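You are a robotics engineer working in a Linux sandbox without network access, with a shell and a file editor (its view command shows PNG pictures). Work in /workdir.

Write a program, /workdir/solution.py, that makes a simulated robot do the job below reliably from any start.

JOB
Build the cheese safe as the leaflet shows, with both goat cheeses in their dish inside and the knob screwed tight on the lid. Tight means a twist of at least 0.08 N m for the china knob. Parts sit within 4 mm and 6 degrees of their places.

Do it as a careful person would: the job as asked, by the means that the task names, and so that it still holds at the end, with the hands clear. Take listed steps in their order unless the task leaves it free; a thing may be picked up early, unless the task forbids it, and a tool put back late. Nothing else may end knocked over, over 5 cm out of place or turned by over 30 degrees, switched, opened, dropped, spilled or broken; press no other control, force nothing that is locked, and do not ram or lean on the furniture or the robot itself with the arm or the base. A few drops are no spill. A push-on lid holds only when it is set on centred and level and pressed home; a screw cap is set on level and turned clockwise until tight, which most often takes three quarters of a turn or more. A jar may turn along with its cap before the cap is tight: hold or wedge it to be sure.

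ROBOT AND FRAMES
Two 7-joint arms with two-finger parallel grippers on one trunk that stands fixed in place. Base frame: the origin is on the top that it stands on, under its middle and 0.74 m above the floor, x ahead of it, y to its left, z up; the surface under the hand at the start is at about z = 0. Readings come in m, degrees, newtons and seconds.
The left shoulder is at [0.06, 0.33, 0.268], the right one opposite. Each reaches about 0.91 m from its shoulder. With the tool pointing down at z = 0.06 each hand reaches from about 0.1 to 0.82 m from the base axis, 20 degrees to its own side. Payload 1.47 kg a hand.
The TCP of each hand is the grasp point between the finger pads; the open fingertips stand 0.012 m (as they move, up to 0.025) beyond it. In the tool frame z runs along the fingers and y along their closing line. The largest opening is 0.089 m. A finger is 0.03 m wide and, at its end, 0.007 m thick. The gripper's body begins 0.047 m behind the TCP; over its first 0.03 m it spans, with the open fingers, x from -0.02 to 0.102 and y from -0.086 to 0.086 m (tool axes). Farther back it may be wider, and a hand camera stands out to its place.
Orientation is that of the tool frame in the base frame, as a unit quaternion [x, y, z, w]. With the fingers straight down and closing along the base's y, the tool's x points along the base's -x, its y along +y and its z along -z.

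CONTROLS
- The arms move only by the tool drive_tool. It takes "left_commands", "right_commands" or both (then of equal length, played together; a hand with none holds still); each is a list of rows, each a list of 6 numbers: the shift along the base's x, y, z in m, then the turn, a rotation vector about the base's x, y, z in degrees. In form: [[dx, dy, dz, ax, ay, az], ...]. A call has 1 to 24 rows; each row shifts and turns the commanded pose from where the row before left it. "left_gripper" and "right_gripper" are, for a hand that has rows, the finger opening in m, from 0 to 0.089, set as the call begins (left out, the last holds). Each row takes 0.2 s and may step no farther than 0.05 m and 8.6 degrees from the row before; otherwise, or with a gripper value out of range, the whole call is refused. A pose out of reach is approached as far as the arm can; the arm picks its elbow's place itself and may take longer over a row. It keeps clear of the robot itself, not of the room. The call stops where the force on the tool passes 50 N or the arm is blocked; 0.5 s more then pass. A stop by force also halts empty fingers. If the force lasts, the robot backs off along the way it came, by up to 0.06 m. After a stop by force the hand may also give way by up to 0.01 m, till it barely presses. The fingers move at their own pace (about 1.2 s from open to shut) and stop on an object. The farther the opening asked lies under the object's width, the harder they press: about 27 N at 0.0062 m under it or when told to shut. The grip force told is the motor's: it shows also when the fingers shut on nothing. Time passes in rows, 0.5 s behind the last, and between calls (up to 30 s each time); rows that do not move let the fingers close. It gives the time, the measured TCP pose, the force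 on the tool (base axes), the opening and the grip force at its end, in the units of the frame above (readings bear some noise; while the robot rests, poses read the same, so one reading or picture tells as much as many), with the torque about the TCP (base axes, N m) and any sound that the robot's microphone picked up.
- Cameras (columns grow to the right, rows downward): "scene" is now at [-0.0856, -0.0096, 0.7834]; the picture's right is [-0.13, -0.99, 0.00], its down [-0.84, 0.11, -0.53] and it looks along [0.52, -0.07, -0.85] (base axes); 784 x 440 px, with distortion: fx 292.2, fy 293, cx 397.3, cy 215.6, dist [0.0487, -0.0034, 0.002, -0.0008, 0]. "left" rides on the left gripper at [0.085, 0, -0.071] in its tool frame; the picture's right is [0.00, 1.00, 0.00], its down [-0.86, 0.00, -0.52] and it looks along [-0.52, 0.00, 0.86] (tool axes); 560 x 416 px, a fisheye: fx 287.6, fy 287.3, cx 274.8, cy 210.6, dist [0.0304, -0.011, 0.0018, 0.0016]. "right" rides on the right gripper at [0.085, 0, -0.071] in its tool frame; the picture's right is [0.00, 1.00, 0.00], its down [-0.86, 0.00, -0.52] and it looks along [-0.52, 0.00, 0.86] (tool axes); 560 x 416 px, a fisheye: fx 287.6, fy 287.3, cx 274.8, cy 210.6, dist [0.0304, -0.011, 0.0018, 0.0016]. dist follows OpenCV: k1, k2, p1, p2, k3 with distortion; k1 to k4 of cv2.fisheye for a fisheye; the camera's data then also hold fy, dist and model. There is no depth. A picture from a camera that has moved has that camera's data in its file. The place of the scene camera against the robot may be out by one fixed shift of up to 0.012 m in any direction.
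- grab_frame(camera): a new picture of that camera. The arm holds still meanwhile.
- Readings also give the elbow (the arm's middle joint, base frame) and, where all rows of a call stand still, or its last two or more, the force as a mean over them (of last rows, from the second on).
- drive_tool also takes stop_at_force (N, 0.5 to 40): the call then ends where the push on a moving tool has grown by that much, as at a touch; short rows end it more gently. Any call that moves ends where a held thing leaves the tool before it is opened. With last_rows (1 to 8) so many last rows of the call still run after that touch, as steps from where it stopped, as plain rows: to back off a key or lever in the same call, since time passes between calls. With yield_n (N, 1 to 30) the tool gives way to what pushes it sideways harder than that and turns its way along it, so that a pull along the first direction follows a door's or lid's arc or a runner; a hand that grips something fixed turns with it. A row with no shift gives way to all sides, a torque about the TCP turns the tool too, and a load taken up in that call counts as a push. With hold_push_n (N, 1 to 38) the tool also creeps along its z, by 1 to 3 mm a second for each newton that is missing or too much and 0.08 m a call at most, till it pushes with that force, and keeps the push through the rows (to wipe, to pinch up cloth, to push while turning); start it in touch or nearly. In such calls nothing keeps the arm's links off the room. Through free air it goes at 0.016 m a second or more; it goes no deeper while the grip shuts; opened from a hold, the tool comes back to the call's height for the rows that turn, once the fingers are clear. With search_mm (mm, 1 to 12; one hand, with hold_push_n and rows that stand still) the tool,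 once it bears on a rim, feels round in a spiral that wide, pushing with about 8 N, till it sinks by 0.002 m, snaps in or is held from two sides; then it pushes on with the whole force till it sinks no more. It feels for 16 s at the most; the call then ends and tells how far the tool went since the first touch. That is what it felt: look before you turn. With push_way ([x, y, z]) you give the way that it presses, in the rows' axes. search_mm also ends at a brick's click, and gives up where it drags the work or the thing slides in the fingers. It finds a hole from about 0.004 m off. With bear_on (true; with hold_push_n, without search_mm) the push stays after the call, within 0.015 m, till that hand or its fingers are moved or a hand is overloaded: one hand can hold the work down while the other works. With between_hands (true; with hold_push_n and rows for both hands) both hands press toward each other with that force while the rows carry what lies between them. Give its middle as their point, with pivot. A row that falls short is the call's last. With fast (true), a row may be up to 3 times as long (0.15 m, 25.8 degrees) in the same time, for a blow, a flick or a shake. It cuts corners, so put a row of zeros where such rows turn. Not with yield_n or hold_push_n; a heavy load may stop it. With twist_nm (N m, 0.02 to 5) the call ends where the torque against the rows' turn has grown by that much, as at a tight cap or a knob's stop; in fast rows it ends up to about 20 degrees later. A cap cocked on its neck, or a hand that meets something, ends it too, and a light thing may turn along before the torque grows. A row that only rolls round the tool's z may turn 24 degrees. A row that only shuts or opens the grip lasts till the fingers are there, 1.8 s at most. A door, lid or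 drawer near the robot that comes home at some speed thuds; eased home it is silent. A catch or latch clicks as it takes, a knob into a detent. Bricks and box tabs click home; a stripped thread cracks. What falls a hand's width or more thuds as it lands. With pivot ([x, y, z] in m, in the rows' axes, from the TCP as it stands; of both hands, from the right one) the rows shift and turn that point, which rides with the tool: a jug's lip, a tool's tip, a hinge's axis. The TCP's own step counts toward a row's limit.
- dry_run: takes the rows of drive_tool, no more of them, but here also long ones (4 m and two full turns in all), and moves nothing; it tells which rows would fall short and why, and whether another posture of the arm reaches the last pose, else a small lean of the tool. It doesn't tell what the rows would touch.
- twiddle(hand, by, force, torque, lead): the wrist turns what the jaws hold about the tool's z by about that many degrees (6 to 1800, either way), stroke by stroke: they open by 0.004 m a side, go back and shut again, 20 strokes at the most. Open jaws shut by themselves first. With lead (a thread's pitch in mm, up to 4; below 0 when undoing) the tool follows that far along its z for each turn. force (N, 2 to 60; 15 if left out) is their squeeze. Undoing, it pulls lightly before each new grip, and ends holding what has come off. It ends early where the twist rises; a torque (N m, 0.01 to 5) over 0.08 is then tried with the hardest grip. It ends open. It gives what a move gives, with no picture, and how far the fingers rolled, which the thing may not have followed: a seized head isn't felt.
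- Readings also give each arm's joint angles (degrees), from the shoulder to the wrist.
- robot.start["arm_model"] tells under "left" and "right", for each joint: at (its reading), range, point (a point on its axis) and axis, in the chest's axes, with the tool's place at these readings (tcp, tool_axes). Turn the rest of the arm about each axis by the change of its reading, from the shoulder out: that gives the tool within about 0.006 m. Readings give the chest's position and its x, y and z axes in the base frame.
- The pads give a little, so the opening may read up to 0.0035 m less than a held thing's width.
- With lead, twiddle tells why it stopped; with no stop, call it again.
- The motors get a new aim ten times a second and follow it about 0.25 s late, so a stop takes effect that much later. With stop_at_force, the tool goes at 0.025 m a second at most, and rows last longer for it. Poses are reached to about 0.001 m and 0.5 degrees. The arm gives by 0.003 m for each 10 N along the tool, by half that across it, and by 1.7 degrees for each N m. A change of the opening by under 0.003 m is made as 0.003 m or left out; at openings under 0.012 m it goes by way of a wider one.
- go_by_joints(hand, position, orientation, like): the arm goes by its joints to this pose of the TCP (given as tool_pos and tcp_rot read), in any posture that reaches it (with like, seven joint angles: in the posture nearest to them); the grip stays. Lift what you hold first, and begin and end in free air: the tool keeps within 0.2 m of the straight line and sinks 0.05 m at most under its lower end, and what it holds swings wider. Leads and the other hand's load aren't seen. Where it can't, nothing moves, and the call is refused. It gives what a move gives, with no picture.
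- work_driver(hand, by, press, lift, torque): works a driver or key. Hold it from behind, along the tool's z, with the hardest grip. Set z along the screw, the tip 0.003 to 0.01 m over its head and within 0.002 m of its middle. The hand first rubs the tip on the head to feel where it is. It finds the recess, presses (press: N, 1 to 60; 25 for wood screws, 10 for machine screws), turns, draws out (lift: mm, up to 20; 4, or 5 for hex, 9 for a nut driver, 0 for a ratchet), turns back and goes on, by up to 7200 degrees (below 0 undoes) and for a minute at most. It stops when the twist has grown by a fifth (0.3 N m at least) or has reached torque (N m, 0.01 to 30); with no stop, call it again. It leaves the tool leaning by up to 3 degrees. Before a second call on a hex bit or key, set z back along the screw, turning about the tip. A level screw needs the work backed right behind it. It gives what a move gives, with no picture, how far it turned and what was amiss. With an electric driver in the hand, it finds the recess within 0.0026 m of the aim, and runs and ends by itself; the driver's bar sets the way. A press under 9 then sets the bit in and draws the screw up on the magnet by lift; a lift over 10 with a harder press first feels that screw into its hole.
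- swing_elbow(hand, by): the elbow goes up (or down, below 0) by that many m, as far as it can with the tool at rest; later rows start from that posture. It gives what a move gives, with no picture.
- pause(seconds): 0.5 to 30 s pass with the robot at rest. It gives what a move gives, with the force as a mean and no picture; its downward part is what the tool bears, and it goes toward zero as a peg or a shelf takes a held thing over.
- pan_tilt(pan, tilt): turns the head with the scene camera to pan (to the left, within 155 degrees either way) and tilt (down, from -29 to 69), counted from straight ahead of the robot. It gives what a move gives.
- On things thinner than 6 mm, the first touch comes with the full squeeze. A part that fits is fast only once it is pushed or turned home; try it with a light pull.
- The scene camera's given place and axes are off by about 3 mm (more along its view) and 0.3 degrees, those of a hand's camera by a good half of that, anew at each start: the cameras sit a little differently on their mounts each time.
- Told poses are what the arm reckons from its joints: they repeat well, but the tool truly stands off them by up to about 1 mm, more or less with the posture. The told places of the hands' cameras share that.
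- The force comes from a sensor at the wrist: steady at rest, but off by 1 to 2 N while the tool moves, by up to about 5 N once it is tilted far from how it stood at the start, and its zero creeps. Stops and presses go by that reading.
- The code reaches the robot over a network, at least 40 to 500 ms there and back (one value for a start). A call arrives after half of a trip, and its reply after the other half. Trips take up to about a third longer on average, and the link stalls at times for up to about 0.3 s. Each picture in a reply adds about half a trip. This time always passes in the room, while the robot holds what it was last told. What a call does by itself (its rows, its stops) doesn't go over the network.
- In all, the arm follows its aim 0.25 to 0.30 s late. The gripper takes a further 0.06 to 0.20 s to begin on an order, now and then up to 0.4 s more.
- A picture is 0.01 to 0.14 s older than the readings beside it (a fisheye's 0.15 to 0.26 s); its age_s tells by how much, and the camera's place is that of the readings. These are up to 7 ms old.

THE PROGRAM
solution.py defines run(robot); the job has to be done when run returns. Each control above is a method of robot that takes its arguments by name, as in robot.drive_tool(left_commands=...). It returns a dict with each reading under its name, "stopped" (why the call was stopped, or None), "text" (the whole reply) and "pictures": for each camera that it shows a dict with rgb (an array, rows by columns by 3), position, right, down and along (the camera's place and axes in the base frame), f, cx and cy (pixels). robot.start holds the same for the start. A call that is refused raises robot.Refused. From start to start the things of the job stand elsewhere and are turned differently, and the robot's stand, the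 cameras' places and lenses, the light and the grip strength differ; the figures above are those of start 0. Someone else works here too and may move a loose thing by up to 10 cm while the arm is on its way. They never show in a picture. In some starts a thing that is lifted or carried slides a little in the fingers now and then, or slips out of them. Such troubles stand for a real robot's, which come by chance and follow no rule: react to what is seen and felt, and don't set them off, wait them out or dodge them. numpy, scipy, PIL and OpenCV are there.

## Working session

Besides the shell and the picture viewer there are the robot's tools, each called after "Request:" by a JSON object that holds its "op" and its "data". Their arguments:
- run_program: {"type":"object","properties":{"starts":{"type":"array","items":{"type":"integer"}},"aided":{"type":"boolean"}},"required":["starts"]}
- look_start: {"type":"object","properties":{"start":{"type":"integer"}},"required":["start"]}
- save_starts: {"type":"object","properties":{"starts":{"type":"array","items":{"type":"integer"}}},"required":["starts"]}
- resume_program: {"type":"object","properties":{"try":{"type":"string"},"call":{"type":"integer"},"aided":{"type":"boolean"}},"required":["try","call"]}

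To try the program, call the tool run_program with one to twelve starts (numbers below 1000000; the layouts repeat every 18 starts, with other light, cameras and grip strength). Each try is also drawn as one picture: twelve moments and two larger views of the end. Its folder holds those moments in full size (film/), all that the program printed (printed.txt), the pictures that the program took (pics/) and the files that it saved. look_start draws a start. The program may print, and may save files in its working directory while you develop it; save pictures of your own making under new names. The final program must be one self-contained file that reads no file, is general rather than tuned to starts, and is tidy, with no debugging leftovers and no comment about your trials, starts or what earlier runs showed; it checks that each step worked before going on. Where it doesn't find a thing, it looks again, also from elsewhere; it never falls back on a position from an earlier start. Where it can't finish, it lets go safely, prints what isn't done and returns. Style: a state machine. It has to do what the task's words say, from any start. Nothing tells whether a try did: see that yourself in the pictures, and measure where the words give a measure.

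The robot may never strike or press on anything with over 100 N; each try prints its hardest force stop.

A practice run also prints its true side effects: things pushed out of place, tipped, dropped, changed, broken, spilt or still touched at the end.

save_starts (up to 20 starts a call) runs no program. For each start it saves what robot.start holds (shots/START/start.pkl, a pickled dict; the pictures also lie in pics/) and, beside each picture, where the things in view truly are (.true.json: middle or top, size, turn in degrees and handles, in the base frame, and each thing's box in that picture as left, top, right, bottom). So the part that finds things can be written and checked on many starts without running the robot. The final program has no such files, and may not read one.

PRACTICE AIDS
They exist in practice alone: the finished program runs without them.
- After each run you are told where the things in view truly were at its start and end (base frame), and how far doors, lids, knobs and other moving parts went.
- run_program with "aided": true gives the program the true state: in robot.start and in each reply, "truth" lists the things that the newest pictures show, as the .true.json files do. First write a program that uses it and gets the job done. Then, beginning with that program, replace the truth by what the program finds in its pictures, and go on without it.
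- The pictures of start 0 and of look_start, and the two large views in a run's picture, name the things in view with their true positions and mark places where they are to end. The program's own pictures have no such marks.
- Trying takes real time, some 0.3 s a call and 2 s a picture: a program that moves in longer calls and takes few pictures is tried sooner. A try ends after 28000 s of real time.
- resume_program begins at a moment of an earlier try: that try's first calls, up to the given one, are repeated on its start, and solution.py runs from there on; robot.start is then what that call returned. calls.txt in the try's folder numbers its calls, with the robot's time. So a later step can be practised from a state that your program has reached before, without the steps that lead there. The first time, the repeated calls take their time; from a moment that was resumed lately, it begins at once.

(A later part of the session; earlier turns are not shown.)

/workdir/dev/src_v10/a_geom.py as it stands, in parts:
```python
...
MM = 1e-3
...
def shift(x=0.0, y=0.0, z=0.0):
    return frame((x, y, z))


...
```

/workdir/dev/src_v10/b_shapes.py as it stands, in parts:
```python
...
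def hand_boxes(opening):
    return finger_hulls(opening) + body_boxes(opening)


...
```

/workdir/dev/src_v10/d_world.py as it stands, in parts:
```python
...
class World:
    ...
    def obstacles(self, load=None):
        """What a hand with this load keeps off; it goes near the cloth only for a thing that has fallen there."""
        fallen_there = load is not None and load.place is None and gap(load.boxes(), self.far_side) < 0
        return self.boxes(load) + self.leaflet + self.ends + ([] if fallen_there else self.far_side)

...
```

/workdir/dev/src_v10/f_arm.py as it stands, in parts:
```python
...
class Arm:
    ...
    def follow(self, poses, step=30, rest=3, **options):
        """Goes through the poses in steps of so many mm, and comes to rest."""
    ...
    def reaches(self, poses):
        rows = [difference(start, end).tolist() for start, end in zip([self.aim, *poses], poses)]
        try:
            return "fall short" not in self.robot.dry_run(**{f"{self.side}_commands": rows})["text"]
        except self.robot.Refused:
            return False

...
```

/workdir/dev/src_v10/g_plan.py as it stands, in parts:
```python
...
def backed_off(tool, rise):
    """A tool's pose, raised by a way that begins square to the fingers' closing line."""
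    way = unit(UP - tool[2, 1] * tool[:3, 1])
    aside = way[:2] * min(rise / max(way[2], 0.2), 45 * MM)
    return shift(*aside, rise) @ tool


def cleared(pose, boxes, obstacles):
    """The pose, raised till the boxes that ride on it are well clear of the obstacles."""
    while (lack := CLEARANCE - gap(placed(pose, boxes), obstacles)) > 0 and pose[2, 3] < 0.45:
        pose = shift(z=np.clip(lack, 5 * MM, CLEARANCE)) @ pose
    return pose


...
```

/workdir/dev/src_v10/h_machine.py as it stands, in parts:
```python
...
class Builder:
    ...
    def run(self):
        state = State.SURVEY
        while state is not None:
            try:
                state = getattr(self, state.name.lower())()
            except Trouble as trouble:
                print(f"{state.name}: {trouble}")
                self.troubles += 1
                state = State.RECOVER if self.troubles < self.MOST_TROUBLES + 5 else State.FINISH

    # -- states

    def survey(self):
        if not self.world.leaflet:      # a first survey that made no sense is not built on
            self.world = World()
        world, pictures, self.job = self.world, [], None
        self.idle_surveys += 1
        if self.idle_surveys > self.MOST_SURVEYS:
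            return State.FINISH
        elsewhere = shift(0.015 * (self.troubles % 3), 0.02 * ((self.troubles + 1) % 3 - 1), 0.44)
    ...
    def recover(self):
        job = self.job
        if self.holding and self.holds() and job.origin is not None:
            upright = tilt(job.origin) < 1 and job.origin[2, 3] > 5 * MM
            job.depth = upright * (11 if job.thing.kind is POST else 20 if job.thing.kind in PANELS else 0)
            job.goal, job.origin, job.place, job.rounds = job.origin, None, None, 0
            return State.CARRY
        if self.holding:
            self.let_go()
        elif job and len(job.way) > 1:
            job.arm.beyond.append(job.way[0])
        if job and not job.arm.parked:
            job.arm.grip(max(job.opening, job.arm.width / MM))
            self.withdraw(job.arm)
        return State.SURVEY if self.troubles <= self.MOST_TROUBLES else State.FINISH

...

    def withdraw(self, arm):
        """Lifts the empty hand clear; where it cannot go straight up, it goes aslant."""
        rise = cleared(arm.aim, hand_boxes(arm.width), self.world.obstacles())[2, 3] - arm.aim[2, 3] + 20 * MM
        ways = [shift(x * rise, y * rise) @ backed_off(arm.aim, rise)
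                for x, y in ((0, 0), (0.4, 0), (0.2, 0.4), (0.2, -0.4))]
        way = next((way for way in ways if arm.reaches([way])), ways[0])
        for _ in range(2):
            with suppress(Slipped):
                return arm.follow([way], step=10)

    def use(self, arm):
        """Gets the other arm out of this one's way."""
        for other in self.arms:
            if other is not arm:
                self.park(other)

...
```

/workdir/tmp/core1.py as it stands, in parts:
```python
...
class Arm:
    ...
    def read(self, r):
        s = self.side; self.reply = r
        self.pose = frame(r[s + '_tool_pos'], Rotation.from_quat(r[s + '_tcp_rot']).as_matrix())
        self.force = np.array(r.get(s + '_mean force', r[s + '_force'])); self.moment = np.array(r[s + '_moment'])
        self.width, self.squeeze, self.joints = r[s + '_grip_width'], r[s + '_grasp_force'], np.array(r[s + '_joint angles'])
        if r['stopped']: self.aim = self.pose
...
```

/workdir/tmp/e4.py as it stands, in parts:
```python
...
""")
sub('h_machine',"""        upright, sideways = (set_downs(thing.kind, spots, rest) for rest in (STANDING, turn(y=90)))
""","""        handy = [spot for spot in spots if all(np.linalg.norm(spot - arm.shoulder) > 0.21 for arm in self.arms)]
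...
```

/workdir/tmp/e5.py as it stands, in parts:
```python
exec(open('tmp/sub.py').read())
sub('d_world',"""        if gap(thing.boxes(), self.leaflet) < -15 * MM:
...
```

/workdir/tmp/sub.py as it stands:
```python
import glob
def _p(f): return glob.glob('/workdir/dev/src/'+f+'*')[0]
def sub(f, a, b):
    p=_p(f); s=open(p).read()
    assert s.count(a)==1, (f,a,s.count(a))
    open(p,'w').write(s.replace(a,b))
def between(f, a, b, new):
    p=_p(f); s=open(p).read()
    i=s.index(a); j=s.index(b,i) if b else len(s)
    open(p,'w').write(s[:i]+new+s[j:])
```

Request:
{"op": "run_program", "data": {"starts": [144,145,146,149,154,155,156,161]}}

```text
start 144: the program ran to its end; ended at 1277 s after 772 calls; force stops 0; side effects: none; picture: runs/046_start144/film.png
truly, at the start (base frame, m): cheese safe base middle [0.351, -0.125, 0.013], turned -97.0 degrees; grooved post middle [0.275, 0.24, 0.068], turned -90.0 degrees; grooved post middle [0.275, 0.18, 0.068], turned 0.0 degrees; grooved post middle [0.275, 0.12, 0.068], turned -90.0 degrees; grooved post middle [0.275, 0.06, 0.068], turned 0.0 degrees; long gauze panel middle [0.505, 0.205, 0.057], turned -90.0 degrees; long gauze panel middle [0.405, 0.205, 0.057], turned -90.0 degrees; short gauze panel middle [0.455, 0.075, 0.057], turned -90.0 degrees; short gauze panel middle [0.35, 0.075, 0.057], turned -90.0 degrees; blue stoneware dish middle [0.317, -0.327, 0.018], turned -75.0 degrees; goat cheese middle [0.328, -0.451, 0.027], turned -88.0 degrees; goat cheese middle [0.268, -0.519, 0.027], turned -15.0 degrees; cheese safe lid middle [0.459, -0.394, 0.036], turned -88.0 degrees; china knob middle [0.227, -0.325, 0.026], turned 65.0 degrees; lid board middle [0.381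, -0.397, 0.011], turned -88.0 degrees; cheese safe leaflet middle [0.678, -0.506, 0.133], turned -91.0 degrees
truly, at the end (base frame, m): cheese safe base middle [0.352, -0.124, 0.013], turned -97.0 degrees; grooved post middle [0.416, -0.057, 0.064], turned 173.0 degrees; grooved post middle [0.398, -0.206, 0.064], turned 83.0 degrees; grooved post middle [0.305, -0.043, 0.064], turned -97.0 degrees; grooved post middle [0.287, -0.192, 0.064], turned -7.0 degrees; long gauze panel middle [0.407, -0.132, 0.073], turned -97.0 degrees; long gauze panel middle [0.296, -0.117, 0.073], turned -97.0 degrees; short gauze panel middle [0.362, -0.05, 0.073], turned 172.0 degrees; blue stoneware dish middle [0.351, -0.123, 0.029], turned 83.0 degrees; goat cheese middle [0.355, -0.094, 0.047], turned -6.0 degrees; goat cheese middle [0.348, -0.149, 0.047], turned 38.0 degrees; cheese safe lid middle [0.351, -0.125, 0.129], turned -100.0 degrees; china knob middle [0.351, -0.125, 0.146], turned 86.0 degrees
The dish is in place.
The cheese is in place.
The cheese is in place.
The post is in place.
The post is in place.
The post is in place.
The post is in place.
The long panel is in place.
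The long panel is in place.
The short panel is in place.
The short panel is in place.
The lid is in place.
The knob is set down.
The knob is in place.
The cheese safe is built.

start 145: the program ran to its end; ended at 1621 s after 787 calls; force stops 0; side effects: none; picture: runs/046_start145/film.png
truly, at the start (base frame, m): cheese safe base middle [0.359, -0.045, 0.013], turned -8.0 degrees; grooved post middle [0.225, 0.335, 0.068], turned -88.0 degrees; grooved post middle [0.227, 0.275, 0.068], turned 2.0 degrees; grooved post middle [0.229, 0.215, 0.068], turned -88.0 degrees; grooved post middle [0.231, 0.155, 0.068], turned 2.0 degrees; long gauze panel middle [0.456, 0.308, 0.057], turned -88.0 degrees; long gauze panel middle [0.356, 0.305, 0.057], turned -88.0 degrees; short gauze panel middle [0.41, 0.177, 0.057], turned -88.0 degrees; short gauze panel middle [0.305, 0.173, 0.057], turned -88.0 degrees; blue stoneware dish middle [0.239, -0.226, 0.018], turned -23.0 degrees; goat cheese middle [0.256, -0.382, 0.027], turned -72.0 degrees; goat cheese middle [0.164, -0.382, 0.021], turned -14.0 degrees; cheese safe lid middle [0.418, -0.31, 0.036], turned -90.0 degrees; china knob middle [0.074, -0.163, 0.016], turned 126.0 degrees; panel board middle [0.343, 0.249, 0.015], turned -88.0 degrees; lid board middle [0.34, -0.31, 0.011], turned -90.0 degrees
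truly, at the end (base frame, m): cheese safe base middle [0.358, -0.045, 0.013], turned -8.0 degrees; grooved post middle [0.44, 0.001, 0.064], turned 172.0 degrees; grooved post middle [0.425, -0.111, 0.064], turned 82.0 degrees; grooved post middle [0.291, 0.021, 0.064], turned -98.0 degrees; grooved post middle [0.275, -0.09, 0.064], turned -8.0 degrees; long gauze panel middle [0.35, -0.1, 0.073], turned -8.0 degrees; long gauze panel middle [0.366, 0.011, 0.073], turned -7.0 degrees; short gauze panel middle [0.433, -0.056, 0.073], turned -98.0 degrees; short gauze panel middle [0.283, -0.034, 0.073], turned -98.0 degrees; blue stoneware dish middle [0.359, -0.044, 0.029], turned -8.0 degrees; goat cheese middle [0.332, -0.039, 0.047], turned -20.0 degrees; goat cheese middle [0.387, -0.048, 0.047], turned -166.0 degrees; cheese safe lid middle [0.358, -0.045, 0.129], turned -11.0 degrees; china knob middle [0.358, -0.045, 0.146], turned 115.0 degrees
The dish is in place.
The cheese is in place.
The cheese is in place.
The post is in place.
The post is in place.
The post is in place.
The post is in place.
The long panel is in place.
The long panel is in place.
The short panel is in place.
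The short panel is in place.
The lid is in place.
The knob is set down.
The knob is in place.
The cheese safe is built.

start 146: the program ran to its end; ended at 1096 s after 837 calls; force stops 0; side effects: none; picture: runs/046_start146/film.png
truly, at the start (base frame, m): cheese safe base middle [0.391, 0.002, 0.013], turned 0.0 degrees; grooved post middle [0.275, 0.39, 0.068], turned -90.0 degrees; grooved post middle [0.275, 0.33, 0.068], turned 0.0 degrees; grooved post middle [0.275, 0.27, 0.068], turned -90.0 degrees; grooved post middle [0.275, 0.21, 0.068], turned 0.0 degrees; long gauze panel middle [0.505, 0.355, 0.057], turned -90.0 degrees; long gauze panel middle [0.405, 0.355, 0.057], turned -90.0 degrees; short gauze panel middle [0.455, 0.225, 0.057], turned -90.0 degrees; short gauze panel middle [0.35, 0.225, 0.057], turned -90.0 degrees; blue stoneware dish middle [0.332, -0.198, 0.018], turned -90.0 degrees; goat cheese middle [0.346, -0.303, 0.027], turned 127.0 degrees; goat cheese middle [0.242, -0.38, 0.027], turned 88.0 degrees; cheese safe lid middle [0.468, -0.26, 0.036], turned -90.0 degrees; china knob middle [0.133, -0.191, 0.016], turned 114.0 degrees; lid board middle [0.39, -0.26, 0.011], turned -90.0 degrees; panel board middle [0.39, 0.3, 0.015], turned -90.0 degrees
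truly, at the end (base frame, m): cheese safe base middle [0.391, 0.002, 0.013], turned 0.0 degrees; grooved post middle [0.465, 0.057, 0.064], turned -180.0 degrees; grooved post middle [0.466, -0.053, 0.064], turned 90.0 degrees; grooved post middle [0.315, 0.057, 0.064], turned -90.0 degrees; grooved post middle [0.316, -0.053, 0.064], turned 0.0 degrees; long gauze panel middle [0.391, -0.054, 0.073], turned 180.0 degrees; long gauze panel middle [0.39, 0.057, 0.073], turned -180.0 degrees; short gauze panel middle [0.465, 0.002, 0.073], turned -90.0 degrees; short gauze panel middle [0.315, 0.001, 0.073], turned -90.0 degrees; blue stoneware dish middle [0.391, 0.002, 0.029], turned -180.0 degrees; goat cheese middle [0.362, 0.003, 0.047], turned -172.0 degrees; goat cheese middle [0.418, 0.005, 0.047], turned 118.0 degrees; cheese safe lid middle [0.389, 0.003, 0.128], turned 0.0 degrees; china knob middle [0.133, -0.191, 0.016], turned 114.0 degrees
The dish is in place.
The cheese is in place.
The cheese is in place.
The post is in place.
The post is in place.
The post is in place.
The post is in place.
The long panel is in place.
The long panel is in place.
The short panel is in place.
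The short panel is in place.
The lid is in place.
APPROACH: the left hand did not get where it was sent
RECOVER: the left hand did not get where it was sent
RECOVER: the left hand did not get where it was sent
RECOVER: the left hand did not get where it was sent
RECOVER: the left hand did not get where it was sent
RECOVER: the left hand did not get where it was sent
RECOVER: the left hand did not get where it was sent
RECOVER: the left hand did not get where it was sent
RECOVER: the left hand did not get where it was sent
RECOVER: the left hand did not get where it was sent
RECOVER: the left hand did not get where it was sent
RECOVER: the left hand did not get where it was sent
RECOVER: the left hand did not get where it was sent
RECOVER: the left hand did not get where it was sent
RECOVER: the left hand did not get where it was sent
RECOVER: the left hand did not get where it was sent
RECOVER: the left hand did not get where it was sent
RECOVER: the left hand did not get where it was sent
RECOVER: the left hand did not get where it was sent
RECOVER: the left hand did not get where it was sent
RECOVER: the left hand did not get where it was sent
RECOVER: the left hand did not get where it was sent
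RECOVER: the left hand did not get where it was sent
RECOVER: the left hand did not get where it was sent
RECOVER: the left hand did not get where it was sent
Not done: knob not in place, knob not screwed tight

start 149: the program ran to its end; ended at 1552 s after 811 calls; force stops 0; side effects: none; picture: runs/046_start149/film.png
truly, at the start (base frame, m): cheese safe base middle [0.363, 0.03, 0.013], turned -89.0 degrees; grooved post middle [0.273, 0.397, 0.068], turned -90.0 degrees; grooved post middle [0.274, 0.337, 0.068], turned 0.0 degrees; grooved post middle [0.274, 0.277, 0.068], turned -90.0 degrees; grooved post middle [0.274, 0.217, 0.068], turned 0.0 degrees; long gauze panel middle [0.503, 0.363, 0.057], turned -90.0 degrees; long gauze panel middle [0.403, 0.362, 0.057], turned -90.0 degrees; short gauze panel middle [0.454, 0.232, 0.057], turned -90.0 degrees; short gauze panel middle [0.349, 0.232, 0.057], turned -90.0 degrees; blue stoneware dish middle [0.325, -0.154, 0.018], turned 101.0 degrees; goat cheese middle [0.38, -0.402, 0.023], turned 63.0 degrees; goat cheese middle [0.281, -0.327, 0.027], turned -12.0 degrees; cheese safe lid middle [0.468, -0.26, 0.036], turned -90.0 degrees; china knob middle [0.15, -0.265, 0.016], turned 177.0 degrees; lid board middle [0.39, -0.26, 0.011], turned -90.0 degrees; cheese safe leaflet middle [0.67, -0.349, 0.133], turned -90.0 degrees
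truly, at the end (base frame, m): cheese safe base middle [0.364, 0.03, 0.013], turned -89.0 degrees; grooved post middle [0.418, 0.105, 0.064], turned -179.0 degrees; grooved post middle [0.421, -0.044, 0.064], turned 90.0 degrees; grooved post middle [0.307, 0.105, 0.064], turned -90.0 degrees; grooved post middle [0.309, -0.046, 0.064], turned 1.0 degrees; long gauze panel middle [0.42, 0.03, 0.073], turned 91.0 degrees; long gauze panel middle [0.308, 0.03, 0.073], turned 91.0 degrees; short gauze panel middle [0.364, -0.045, 0.073], turned 0.0 degrees; short gauze panel middle [0.363, 0.105, 0.073], turned 0.0 degrees; blue stoneware dish middle [0.363, 0.029, 0.029], turned 91.0 degrees; goat cheese middle [0.362, 0.056, 0.047], turned 154.0 degrees; goat cheese middle [0.363, 0.0, 0.047], turned 49.0 degrees; cheese safe lid middle [0.363, 0.03, 0.128], turned -91.0 degrees; china knob middle [0.363, 0.03, 0.146], turned -154.0 degrees
The dish is in place.
The cheese is in place.
The cheese is in place.
The post is in place.
The post is in place.
The post is in place.
The post is in place.
The long panel is in place.
The long panel is in place.
The short panel is in place.
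The short panel is in place.
The lid is in place.
The knob is set down.
The knob is in place.
The cheese safe is built.

start 154: the program ran to its end; ended at 2103 s after 1190 calls; force stops 0; side effects: none; picture: runs/046_start154/film.png
truly, at the start (base frame, m): cheese safe base middle [0.449, -0.095, 0.013], turned 103.0 degrees; grooved post middle [0.275, 0.29, 0.068], turned -90.0 degrees; grooved post middle [0.275, 0.23, 0.068], turned 0.0 degrees; grooved post middle [0.275, 0.17, 0.068], turned -90.0 degrees; grooved post middle [0.275, 0.11, 0.068], turned 0.0 degrees; long gauze panel middle [0.505, 0.255, 0.057], turned -90.0 degrees; long gauze panel middle [0.405, 0.255, 0.057], turned -90.0 degrees; short gauze panel middle [0.455, 0.125, 0.057], turned -90.0 degrees; short gauze panel middle [0.35, 0.125, 0.057], turned -90.0 degrees; blue stoneware dish middle [0.323, -0.299, 0.018], turned -89.0 degrees; goat cheese middle [0.328, -0.413, 0.027], turned -89.0 degrees; goat cheese middle [0.27, -0.396, 0.027], turned -90.0 degrees; cheese safe lid middle [0.46, -0.359, 0.036], turned -89.0 degrees; china knob middle [0.247, -0.182, 0.016], turned -22.0 degrees; cheese safe leaflet middle [0.684, -0.457, 0.133], turned -90.0 degrees; lid board middle [0.382, -0.36, 0.011], turned -89.0 degrees
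truly, at the end (base frame, m): cheese safe base middle [0.449, -0.095, 0.013], turned 103.0 degrees; grooved post middle [0.521, -0.156, 0.064], turned 103.0 degrees; grooved post middle [0.487, -0.01, 0.064], turned -167.0 degrees; grooved post middle [0.378, -0.034, 0.064], turned -78.0 degrees; grooved post middle [0.411, -0.181, 0.064], turned 13.0 degrees; long gauze panel middle [0.504, -0.083, 0.073], turned -77.0 degrees; long gauze panel middle [0.394, -0.108, 0.073], turned -77.0 degrees; short gauze panel middle [0.465, -0.169, 0.073], turned -168.0 degrees; blue stoneware dish middle [0.448, -0.095, 0.029], turned -77.0 degrees; goat cheese middle [0.455, -0.12, 0.047], turned -46.0 degrees; cheese safe lid middle [0.449, -0.095, 0.129], turned -80.0 degrees; china knob middle [0.449, -0.095, 0.146], turned 147.0 degrees
APPROACH: the dish is not where it was
The dish is in place.
The cheese is in place.
CARRY: stopped in row 6 (right hand): the held thing left the tool; the commanded pose is now the measured one
The cheese is in place.
The post is in place.
The post is in place.
The post is in place.
The post is in place.
The long panel is in place.
The long panel is in place.
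The short panel is in place.
The short panel is in place.
The lid is in place.
The knob is set down.
CARRY: stopped in row 24 (right hand): the held thing left the tool; the commanded pose is now the measured one
The knob is set down.
The knob is set down.
The knob is in place.
The cheese safe is built.

start 155: the program ran to its end; ended at 1293 s after 771 calls; force stops 0; side effects: none; picture: runs/046_start155/film.png
truly, at the start (base frame, m): cheese safe base middle [0.398, 0.007, 0.013], turned 175.0 degrees; grooved post middle [0.275, 0.39, 0.068], turned -90.0 degrees; grooved post middle [0.275, 0.33, 0.068], turned 0.0 degrees; grooved post middle [0.275, 0.27, 0.068], turned -90.0 degrees; grooved post middle [0.275, 0.21, 0.068], turned 0.0 degrees; long gauze panel middle [0.505, 0.355, 0.057], turned -90.0 degrees; long gauze panel middle [0.405, 0.355, 0.057], turned -90.0 degrees; short gauze panel middle [0.455, 0.225, 0.057], turned -90.0 degrees; short gauze panel middle [0.35, 0.225, 0.057], turned -90.0 degrees; blue stoneware dish middle [0.285, -0.134, 0.018], turned 177.0 degrees; goat cheese middle [0.358, -0.313, 0.027], turned 179.0 degrees; goat cheese middle [0.239, -0.345, 0.027], turned 39.0 degrees; cheese safe lid middle [0.468, -0.26, 0.036], turned -90.0 degrees; china knob middle [0.177, -0.212, 0.016], turned -6.0 degrees; panel board middle [0.39, 0.3, 0.015], turned -90.0 degrees; lid board middle [0.39, -0.26, 0.011], turned -90.0 degrees
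truly, at the end (base frame, m): cheese safe base middle [0.398, 0.007, 0.013], turned 175.0 degrees; grooved post middle [0.477, 0.056, 0.064], turned 175.0 degrees; grooved post middle [0.468, -0.055, 0.064], turned 86.0 degrees; grooved post middle [0.326, 0.068, 0.064], turned -95.0 degrees; grooved post middle [0.318, -0.042, 0.064], turned -5.0 degrees; long gauze panel middle [0.393, -0.048, 0.073], turned 175.0 degrees; long gauze panel middle [0.403, 0.062, 0.073], turned 175.0 degrees; short gauze panel middle [0.472, 0.0, 0.073], turned -95.0 degrees; short gauze panel middle [0.322, 0.014, 0.073], turned -95.0 degrees; blue stoneware dish middle [0.398, 0.007, 0.029], turned 175.0 degrees; goat cheese middle [0.369, 0.011, 0.047], turned -126.0 degrees; goat cheese middle [0.425, 0.007, 0.047], turned 65.0 degrees; cheese safe lid middle [0.396, 0.008, 0.128], turned -5.0 degrees; china knob middle [0.396, 0.008, 0.146], turned -11.0 degrees
The dish is in place.
The cheese is in place.
The cheese is in place.
The post is in place.
The post is in place.
The post is in place.
The post is in place.
The long panel is in place.
The long panel is in place.
The short panel is in place.
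The short panel is in place.
The lid is in place.
The knob is set down.
The knob is in place.
The cheese safe is built.

start 156: the program ran to its end; ended at 1379 s after 772 calls; force stops 0; side effects: none; picture: runs/046_start156/film.png
truly, at the start (base frame, m): cheese safe base middle [0.318, -0.019, 0.013], turned -162.0 degrees; grooved post middle [0.227, 0.331, 0.068], turned -88.0 degrees; grooved post middle [0.23, 0.271, 0.068], turned 2.0 degrees; grooved post middle [0.232, 0.211, 0.068], turned -88.0 degrees; grooved post middle [0.235, 0.151, 0.068], turned 2.0 degrees; long gauze panel middle [0.459, 0.306, 0.057], turned -88.0 degrees; long gauze panel middle [0.359, 0.302, 0.057], turned -88.0 degrees; short gauze panel middle [0.414, 0.174, 0.057], turned -88.0 degrees; short gauze panel middle [0.309, 0.17, 0.057], turned -88.0 degrees; blue stoneware dish middle [0.255, -0.297, 0.018], turned -10.0 degrees; goat cheese middle [0.301, -0.468, 0.022], turned 6.0 degrees; goat cheese middle [0.175, -0.413, 0.024], turned 111.0 degrees; cheese safe lid middle [0.417, -0.3, 0.036], turned -89.0 degrees; china knob middle [0.072, -0.22, 0.016], turned 53.0 degrees; panel board middle [0.346, 0.246, 0.015], turned -88.0 degrees; small red t-shirt middle [0.611, -0.021, 0.032], its own corners (two of the hem, then the upper outer ends) [[0.526, -0.036, 0.002], [0.603, -0.017, 0.001], [0.659, -0.119, 0.001], [0.554, 0.053, 0.001]], the middle of its top edge [0.701, -0.049, 0.002], 21% lying open
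truly, at the end (base frame, m): cheese safe base middle [0.318, -0.019, 0.013], turned -162.0 degrees; grooved post middle [0.372, 0.058, 0.064], turned -162.0 degrees; grooved post middle [0.407, -0.048, 0.064], turned 108.0 degrees; grooved post middle [0.229, 0.011, 0.064], turned -72.0 degrees; grooved post middle [0.263, -0.094, 0.064], turned 18.0 degrees; long gauze panel middle [0.335, -0.071, 0.073], turned 18.0 degrees; long gauze panel middle [0.301, 0.035, 0.073], turned 18.0 degrees; short gauze panel middle [0.39, 0.004, 0.073], turned -72.0 degrees; short gauze panel middle [0.246, -0.041, 0.073], turned -73.0 degrees; blue stoneware dish middle [0.319, -0.018, 0.029], turned 18.0 degrees; goat cheese middle [0.293, -0.025, 0.047], turned 165.0 degrees; goat cheese middle [0.345, -0.009, 0.047], turned -140.0 degrees; cheese safe lid middle [0.318, -0.019, 0.128], turned 16.0 degrees; china knob middle [0.318, -0.019, 0.146], turned 38.0 degrees
The dish is in place.
The cheese is in place.
The cheese is in place.
The post is in place.
The post is in place.
The post is in place.
The post is in place.
The long panel is in place.
The long panel is in place.
The short panel is in place.
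The short panel is in place.
The lid is in place.
The knob is set down.
The knob is in place.
The cheese safe is built.

start 161: the program ran to its end; ended at 1326 s after 806 calls; force stops 0; side effects: none; picture: runs/046_start161/film.png
truly, at the start (base frame, m): cheese safe base middle [0.375, -0.084, 0.013], turned -106.0 degrees; grooved post middle [0.275, 0.29, 0.068], turned -90.0 degrees; grooved post middle [0.275, 0.23, 0.068], turned 0.0 degrees; grooved post middle [0.275, 0.17, 0.068], turned -90.0 degrees; grooved post middle [0.275, 0.11, 0.068], turned 0.0 degrees; long gauze panel middle [0.505, 0.255, 0.057], turned -90.0 degrees; long gauze panel middle [0.405, 0.255, 0.057], turned -90.0 degrees; short gauze panel middle [0.455, 0.125, 0.057], turned -90.0 degrees; short gauze panel middle [0.35, 0.125, 0.057], turned -90.0 degrees; blue stoneware dish middle [0.35, -0.296, 0.018], turned 88.0 degrees; goat cheese middle [0.352, -0.473, 0.027], turned 95.0 degrees; goat cheese middle [0.19, -0.45, 0.017], turned -60.0 degrees; cheese safe lid middle [0.468, -0.36, 0.036], turned -90.0 degrees; china knob middle [0.199, -0.306, 0.016], turned 177.0 degrees; panel board middle [0.39, 0.2, 0.015], turned -90.0 degrees; lid board middle [0.39, -0.36, 0.011], turned -90.0 degrees
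truly, at the end (base frame, m): cheese safe base middle [0.375, -0.084, 0.013], turned -106.0 degrees; grooved post middle [0.45, -0.027, 0.064], turned 164.0 degrees; grooved post middle [0.409, -0.172, 0.064], turned 74.0 degrees; grooved post middle [0.341, 0.004, 0.064], turned -106.0 degrees; grooved post middle [0.301, -0.141, 0.064], turned -16.0 degrees; long gauze panel middle [0.43, -0.099, 0.073], turned -106.0 degrees; long gauze panel middle [0.321, -0.068, 0.073], turned -106.0 degrees; short gauze panel middle [0.354, -0.156, 0.073], turned 164.0 degrees; short gauze panel middle [0.396, -0.012, 0.073], turned -16.0 degrees; blue stoneware dish middle [0.375, -0.084, 0.029], turned 74.0 degrees; goat cheese middle [0.368, -0.112, 0.047], turned 169.0 degrees; goat cheese middle [0.383, -0.058, 0.047], turned 15.0 degrees; cheese safe lid middle [0.375, -0.084, 0.129], turned -108.0 degrees; china knob middle [0.375, -0.084, 0.146], turned -141.0 degrees
The lid is set down.
The dish is in place.
The cheese is in place.
The cheese is in place.
The post is in place.
The post is in place.
The post is in place.
The post is in place.
The long panel is in place.
The long panel is in place.
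The short panel is in place.
The short panel is in place.
The lid is in place.
The knob is set down.
The knob is in place.
The cheese safe is built.
```

```bash
cd /workdir; ls runs/046_start146; wc -l runs/046_start146/calls.txt; sed -n '690,770p' runs/046_start146/calls.txt | cut -c1-330
```

```text
calls.txt
film
film.png
pics
printed.txt
solution.py
837 runs/046_start146/calls.txt
690 1017.0 s dry_run
691 1017.1 s dry_run
692 1018.0 s drive_tool
693 1019.1 s drive_tool
694 1019.2 s dry_run
695 1019.3 s dry_run
696 1019.5 s dry_run
697 1019.6 s dry_run
698 1020.5 s drive_tool
699 1021.6 s drive_tool
700 1021.7 s dry_run
701 1021.8 s dry_run
702 1021.9 s dry_run
703 1022.1 s dry_run
704 1023.0 s drive_tool
705 1024.0 s drive_tool
706 1024.3 s dry_run
707 1024.4 s dry_run
708 1024.6 s dry_run
709 1024.7 s dry_run
710 1025.6 s drive_tool
711 1026.7 s drive_tool
712 1026.8 s dry_run
713 1026.9 s dry_run
714 1027.1 s dry_run
715 1027.2 s dry_run
716 1028.1 s drive_tool
717 1029.2 s drive_tool
718 1029.3 s dry_run
719 1029.4 s dry_run
720 1029.6 s dry_run
721 1029.7 s dry_run
722 1030.6 s drive_tool
723 1031.7 s drive_tool
724 1031.8 s dry_run
725 1031.9 s dry_run
726 1032.0 s dry_run
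727 1032.2 s dry_run
728 1033.1 s drive_tool
729 1034.1 s drive_tool
730 1034.2 s dry_run
731 1034.4 s dry_run
732 1034.5 s dry_run
733 1034.6 s dry_run
734 1035.5 s drive_tool
735 1036.6 s drive_tool
736 1036.7 s dry_run
737 1036.8 s dry_run
738 1037.0 s dry_run
739 1037.1 s dry_run
740 1038.0 s drive_tool
741 1039.1 s drive_tool
742 1039.2 s dry_run
743 1039.4 s dry_run
744 1039.5 s dry_run
745 1039.6 s dry_run
746 1040.5 s drive_tool
747 1041.6 s drive_tool
748 1041.7 s dry_run
749 1041.8 s dry_run
750 1042.0 s dry_run
751 1042.1 s dry_run
752 1043.0 s drive_tool
753 1044.1 s drive_tool
754 1044.2 s dry_run
755 1044.3 s dry_run
756 1044.4 s dry_run
757 1044.5 s dry_run
758 1045.4 s drive_tool
759 1046.5 s drive_tool
760 1046.6 s dry_run
761 1046.8 s dry_run
762 1046.9 s dry_run
763 1047.0 s dry_run
764 1047.8 s drive_tool
765 1048.9 s drive_tool
766 1049.1 s dry_run
767 1049.2 s dry_run
768 1049.3 s dry_run
769 1049.4 s dry_run
770 1050.3 s drive_tool
```

View /workdir/runs/046_start146/film.png

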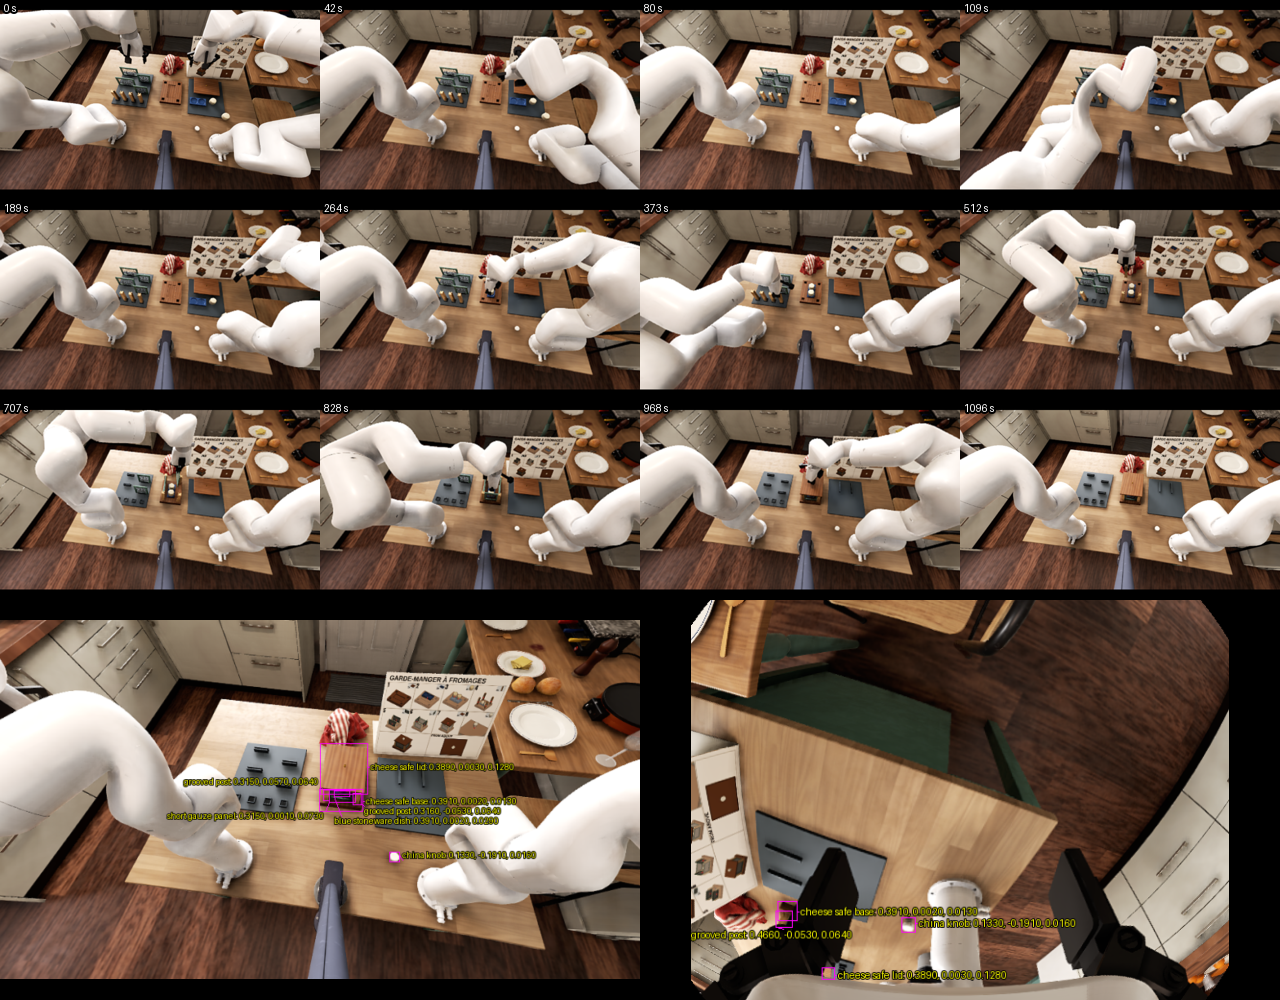

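```bash
cd /workdir; sed -n '655,692p' runs/046_start146/calls.txt | tr '\n' ';'; echo; sed -n '820,837p' runs/046_start146/calls.txt | tr '\n' ';'; ls runs/046_start146/pics | tail -8; cat tmp/mkresume.py; cat tmp/dbg.py | head -90
```

```text
655 957.2 s drive_tool;656 958.3 s drive_tool;657 959.4 s drive_tool;658 960.5 s drive_tool;659 961.6 s drive_tool;660 962.7 s drive_tool;661 963.8 s drive_tool;662 964.9 s drive_tool;663 965.9 s drive_tool;664 967.0 s drive_tool;665 968.1 s drive_tool;666 969.6 s drive_tool;667 969.9 s dry_run;668 972.6 s drive_tool;669 972.7 s grab_frame;670 973.8 s dry_run;671 979.3 s drive_tool;672 984.8 s drive_tool;673 985.7 s drive_tool;674 987.0 s drive_tool;675 988.0 s go_by_joints;676 988.6 s dry_run;677 988.7 s dry_run;678 988.9 s dry_run;679 994.4 s drive_tool;680 999.8 s drive_tool;681 1005.3 s drive_tool;682 1006.8 s drive_tool;683 1008.8 s go_by_joints;684 1009.0 s dry_run;685 1009.9 s go_by_joints;686 1015.5 s drive_tool;687 1016.6 s drive_tool;688 1016.7 s dry_run;689 1016.9 s dry_run;690 1017.0 s dry_run;691 1017.1 s dry_run;692 1018.0 s drive_tool;
820 1071.7 s dry_run;821 1071.8 s dry_run;822 1071.9 s dry_run;823 1072.0 s dry_run;824 1072.9 s drive_tool;825 1074.0 s drive_tool;826 1074.2 s dry_run;827 1074.3 s dry_run;828 1074.4 s dry_run;829 1074.5 s dry_run;830 1075.4 s drive_tool;831 1075.5 s dry_run;832 1081.0 s drive_tool;833 1086.5 s drive_tool;834 1092.0 s drive_tool;835 1093.0 s drive_tool;836 1094.3 s drive_tool;837 1096.4 s go_by_joints;697_right.json
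697_right.png
700_right.json
700_right.png
703_right.json
703_right.png
721_right.json
721_right.png
# mkresume.py run_dir call cap [forget] : writes tmp/res.py, which gives a resumed run the mounts, holders and world of that run
import sys,glob,pickle,re,numpy as np
d=sys.argv[1]; call=int(sys.argv[2]); import os; f=min(glob.glob(os.environ.get('FIRST',d)+'/world*.pkl'),key=lambda f:int(re.findall(r'world(\d+)',f)[0]))
W=pickle.load(open(f,'rb')); mounts,things=W[:2]
S=pickle.load(open(d+'/states.pkl','rb'))
n=max(S)-sum('grab_frame' in l for l in open(d+'/calls.txt') if l.split()[0].isdigit() and int(l.split()[0])>call)
st=S[n]; now=st[3]
if st[4] and len(sys.argv)>4: now=[t for t in now if not np.allclose(t[1],st[4][1])]
print('look',n,[(t[0],t[2]) for t in now])
open('tmp/res.py','w').write('''
def _resume(b, robot):
    _CAP[0] = robot.start['time'] + %s; w = b.world; K = {k.name: k for k in KINDS}
    for a in b.arms: a.mount, a.calibrated = np.array(%r[a.side]), True
    first = w.things = [Thing(K[name], np.array(pose)) for name, pose in %r]; w.fence()
    w.things = [Thing(K[name], np.array(pose), place) for name, pose, place in %r]
    for t in first:
        if t.kind.holder and not any(np.linalg.norm(o.middle() - t.middle()) < .012 for o in w.all(t.kind)): w.note_holder(t)
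_HOOKS.append(_resume)
'''%(sys.argv[3],{k:v.round(7).tolist() for k,v in mounts.items()},[(n,p.round(7).tolist()) for n,p,_ in things],[(n,p.round(7).tolist(),pl) for n,p,pl in now]))

# ---- development logging
import functools
np.set_printoptions(suppress=True, linewidth=200, precision=1)
_HOOKS = []; _T = [0]; _N = [0]; _C = [0]; _B = [None]
_F = open('log.txt', 'w')
_print = print
def log(*a): _print(*a, file=_F, flush=True)
def print(*a):
    log('>> t=%.0f c%d' % (_T[0], _C[0]), *a)
    s = ' '.join(map(str, a))
    if 'is in place' not in s: _print('t=%.0f' % _T[0], s[:90])
def _wrap(cls, name, after):
    f = getattr(cls, name)
    @functools.wraps(f)
    def g(self, *a, **k):
        r = f(self, *a, **k); after(self, r, *a, **k); return r
    setattr(cls, name, g)
def _mm(d): return np.r_[d[:3] * 1000, d[3:]]
_S = np.array([1000, 1, 1000, 1, 1, 1])
def _call(self, r, control, **k):
    _T[0] = r['time']; self.force = np.array(r[self.side + '_force']); self.joints = r[self.side + '_joint angles']
    snd = [l[:200] for l in r['text'].split('\n') if 'heard' in l or 'out of reach' in l]
    if r['stopped'] or snd: log('   !', r['time'], (r['stopped'] or '')[:75], snd, self.pose[:3, 3] * 1000)
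    if 'lead' in k: log('   twiddle', [l for l in r['text'].split('\n') if not l.startswith(('left_', 'right_', 'chest', 'head'))], self.pose[:3, 3] * 1000)
_wrap(Arm, 'call', _call)
import pickle
_STATES = {}
def _look(self, r):
    _N[0] += 1; b = _B[0]
    if b: _STATES[_N[0]] = (self.side, self.mount, self.width, [(t.kind.name, t.pose, t.place) for t in b.world.things], b.job and (b.job.thing.kind.name, b.job.thing.pose, b.job.grip, b.job.goal))
_wrap(Arm, 'look', _look)
def _grip(self, r, opening):
    if self.squeeze > 0.5 or opening < 50 and opening not in (24, 38, 48): log('   grip %.1f -> w %.1f F %.1f' % (opening, self.width * 1000, self.squeeze))
_wrap(Arm, 'grip', _grip)
def _follow(self, r, poses, *a, **k):
    j = _B[0] and _B[0].job
    if j and j.deed and k.get('guard'): log('   follow', r, self.pose[:3, 3] * 1000, 'F', self.force)
_wrap(Arm, 'follow', _follow)
_measure = measure; _M = []
def measure(*a, **k):
    _M.append(_measure(*a, **k)); del _M[:-6]; return _M[-1]
def _see(self, thing, picture, least, _f=Builder.see):
    before = thing.pose; _M.clear(); r = _f(self, thing, picture, least); p = thing.pose
    log('   see %s #%d' % (thing.kind.name, _N[0]), *['%.2f' % (-1 if m[1] is None else m[1]) for m in _M], _mm(difference(before, p)), 'tilt %.1f' % tilt(p))
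    return r
Builder.see = _see
def _load(self, picture, _f=Builder.see_load):
    g = self.job.grip; _f(self, picture); j = self.job
    log('   load #%d %.2f' % (_N[0], agreement(j.thing.kind.shape, j.thing.pose, [picture.in_hand()], picture.pads, [UP]) or -1), _mm(difference(inverse(g), inverse(j.grip))), 'w %.1f F %.1f' % (j.arm.width * 1000, j.arm.squeeze))
Builder.see_load = _load
def _feel(self, r, distance, limit):
    b = _B[0]; j = b.job
    if j.deed: return log('   feel', self.pose[:3, 3] * 1000, 'F', self.force, 'lim %.1f' % limit)
    d = _mm(difference(np.eye(4), inverse(j.goal) @ self.pose @ inverse(j.grip)))
    log('   feel r%d' % j.rounds, 'touch' if self.lift > limit else 'free', d, 'tool', self.pose[:3, :2].T @ j.goal[:3, :3] @ d[:3], 'F', self.force, 'lim %.1f' % limit, 't', _T[0])
_wrap(Arm, 'feel', _feel)
def _choose(self, r):
    j = self.job
    if r is State.APPROACH:
        log('JOB t=%.0f c%d' % (_T[0], _C[0]), j.arm.side, j.thing.kind.name, j.thing.middle() * 1000, 'tilt %.0f' % tilt(j.thing.pose), j.deed or '', 'way %d open %d pen %.1f' % (len(j.way), j.opening, j.penalty), 'pick', j.arm.polar(j.way[0]) * _S,
            *(('end', j.way[-1][:3, 3] * 1000) if j.goal is None else ('-> place', j.place, j.goal[:3, 3] * 1000, 'tilt %.0f' % tilt(j.goal), 'put', j.arm.polar(j.goal @ j.grip) * _S)))
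_wrap(Builder, 'choose', _choose)
def _survey(self, r):
    log('SURVEY t=%.0f c%d #%d' % (_T[0], _C[0], _N[0]), '; '.join('%s %s t%d s%d' % (t.kind.name[:5], (t.middle() * 1000).round().astype(int), tilt(t.pose), 100 * getattr(t, 'score', 0)) for t in self.world.things if t.place is None), 'placed', sorted(t.place for t in self.world.things if t.place is not None), [k.name for k in self.world.missing()])
    import pickle; pickle.dump(({a.side: a.mount for a in self.arms}, [(t.kind.name, t.pose, t.place) for t in self.world.things], self.world.leaflet, self.world.far_side, [t.holders for t in self.world.things]), open('world%d.pkl' % _N[0], 'wb'))
_wrap(Builder, 'survey', _survey)
def _home(self, picture, _f=Builder.see_knob_home):
    try: _f(self, picture)
    finally:
        w = self.world; log('   knob sunk %.1f' % ((self.job.goal[2, 3] - self.job.thing.pose[2, 3]) * 1000), 'lid vs base', _mm(difference(LID.likeness(w.all(BASE)[0].pose @ PLACES[11].pose, w.at(11).pose), w.at(11).pose)))
Builder.see_knob_home = _home
def _stages(world, job, _f=stages):
    r = _f(world, job)
    if len(r) == 3: log('   stages', _mm(difference(np.eye(4), r[0].lean)), _mm(difference(np.eye(4), r[1].lean)))
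    return r
stages = _stages
def _reaches(self, r, poses):
    if not r: log('   unreachable', self.side, len(poses), self.polar(poses[-1]) * _S, _LAST[0][22:120])
_wrap(Arm, 'reaches', _reaches)
def _cal(self, r, arm, pictures): log('CAL', arm.side, arm.calibrated, _mm(difference(arm.told_mount, arm.mount)), difference(arm.told_mount, arm.mount)[3:].round(2).tolist())
_wrap(Builder, 'calibrate', _cal)
def _unwind(self, r, pose):
    if pose[2, 3] < 0.349 or pose[2, 3] > 0.351: log('   unwind', self.side, self.polar(pose) * _S)
_wrap(Arm, 'unwind', _unwind)
_settle = settle
def settle(w, t, p): t.score = _settle(w, t, p); return t.score
_LAST = ['']; _CAP = [3600]; _TRUTH = {}
class _Robot:
    def __init__(self, robot): self._r = robot; self.Refused = robot.Refused; self.start = robot.start
```

```bash
cd /workdir; cat > tmp/e6.py <<'E'
exec(open('tmp/sub.py').read())
sub('h_machine',"""                self.troubles += 1
                state =""","""                self.troubles += 1
                self.note(trouble)
                state =""")
sub('h_machine',"""    # -- states
""",'''    def note(self, trouble):
        """Keeps the planner from a hold or a goal that the arm did not reach, and from a knack that failed."""
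        job = self.job
        if job and (isinstance(trouble, OutOfReach) or (job.way[1:] and not self.holding)):
            job.arm.beyond.append(job.goal @ job.grip if self.holding else job.way[0])

    # -- states
''')
sub('h_machine',"""        elif job and len(job.way) > 1:
            job.arm.beyond.append(job.way[0])
""","")
between('h_machine','    def withdraw(self, arm):','    def use(self, arm):','''    def withdraw(self, arm):
        """Lifts the empty hand clear; where it cannot go straight up, it goes aslant."""
        rise = cleared(arm.aim, hand_boxes(arm.width), self.world.obstacles())[2, 3] - arm.aim[2, 3] + 20 * MM
        ways = [shift(x * rise, y * rise) @ backed_off(arm.aim, rise)
                for x, y in ((0, 0), (0.4, 0), (0.2, 0.4), (0.2, -0.4))]
        way = next((way for way in ways if arm.reaches([way])), ways[0])
        for _ in range(2):
            with suppress(Slipped, OutOfReach):
                return arm.follow([way], step=10)

''')
E
python tmp/e6.py; sed -n 90,140p tmp/dbg.py; cat dev/build.sh; dev/build.sh tmp/dbg.py
```

```text
    def __init__(self, robot): self._r = robot; self.Refused = robot.Refused; self.start = robot.start
    def __getattr__(self, name):
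        def f(**k):
            _C[0] += 1
            if _T[0] > _CAP[0]: raise SystemExit
            try: r = getattr(self._r, name)(**k)
            except self.Refused as e: _LAST[0] = 'refused %s' % e; raise
            _LAST[0] = r['text']
            if name == 'grab_frame' and r.get('truth'): _TRUTH[_N[0] + 1] = r['truth']
            return r
        return f
def run(robot):
    _B[0] = Builder(_Robot(robot))
    try:
        for hook in _HOOKS: hook(_B[0], robot)
    except SystemExit: return
    try: _B[0].run()
    except SystemExit: print('TIME CAP')
    finally: pickle.dump(_STATES, open('states.pkl', 'wb')); pickle.dump(_TRUTH, open('truth.pkl', 'wb'))
#!/bin/bash
# build.sh [extra files] : concatenates dev/src/*.py (+ extras) into solution.py
cd /workdir; cat dev/src/*.py "$@" > solution.py; python -m py_compile solution.py && wc -l solution.py
2175 solution.py
```

Request:
{"op": "run_program", "data": {"starts": [146], "aided": true}}

```text
start 146: the program ran to its end; ended at 1283 s after 762 calls; force stops 0; side effects: none; picture: runs/047_start146/film.png
truly, at the start (base frame, m): cheese safe base middle [0.391, 0.002, 0.013], turned 0.0 degrees; grooved post middle [0.275, 0.39, 0.068], turned -90.0 degrees; grooved post middle [0.275, 0.33, 0.068], turned 0.0 degrees; grooved post middle [0.275, 0.27, 0.068], turned -90.0 degrees; grooved post middle [0.275, 0.21, 0.068], turned 0.0 degrees; long gauze panel middle [0.505, 0.355, 0.057], turned -90.0 degrees; long gauze panel middle [0.405, 0.355, 0.057], turned -90.0 degrees; short gauze panel middle [0.455, 0.225, 0.057], turned -90.0 degrees; short gauze panel middle [0.35, 0.225, 0.057], turned -90.0 degrees; blue stoneware dish middle [0.332, -0.198, 0.018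], turned -90.0 degrees; goat cheese middle [0.346, -0.303, 0.027], turned 127.0 degrees; goat cheese middle [0.242, -0.38, 0.027], turned 88.0 degrees; cheese safe lid middle [0.468, -0.26, 0.036], turned -90.0 degrees; china knob middle [0.133, -0.191, 0.016], turned 114.0 degrees; lid board middle [0.39, -0.26, 0.011], turned -90.0 degrees; panel board middle [0.39, 0.3, 0.015], turned -90.0 degrees
truly, at the end (base frame, m): cheese safe base middle [0.391, 0.002, 0.013], turned 0.0 degrees; grooved post middle [0.466, -0.054, 0.064], turned 90.0 degrees; grooved post middle [0.316, 0.058, 0.064], turned -90.0 degrees; grooved post middle [0.316, -0.055, 0.064], turned 0.0 degrees; short gauze panel middle [0.316, 0.003, 0.073], turned -91.0 degrees; blue stoneware dish middle [0.392, 0.003, 0.029], turned -180.0 degrees; cheese safe lid middle [0.391, 0.002, 0.129], turned -2.0 degrees; china knob middle [0.391, 0.002, 0.146], turned -158.0 degrees
t=1047 The knob is set down.
t=1283 The cheese safe is built.
```

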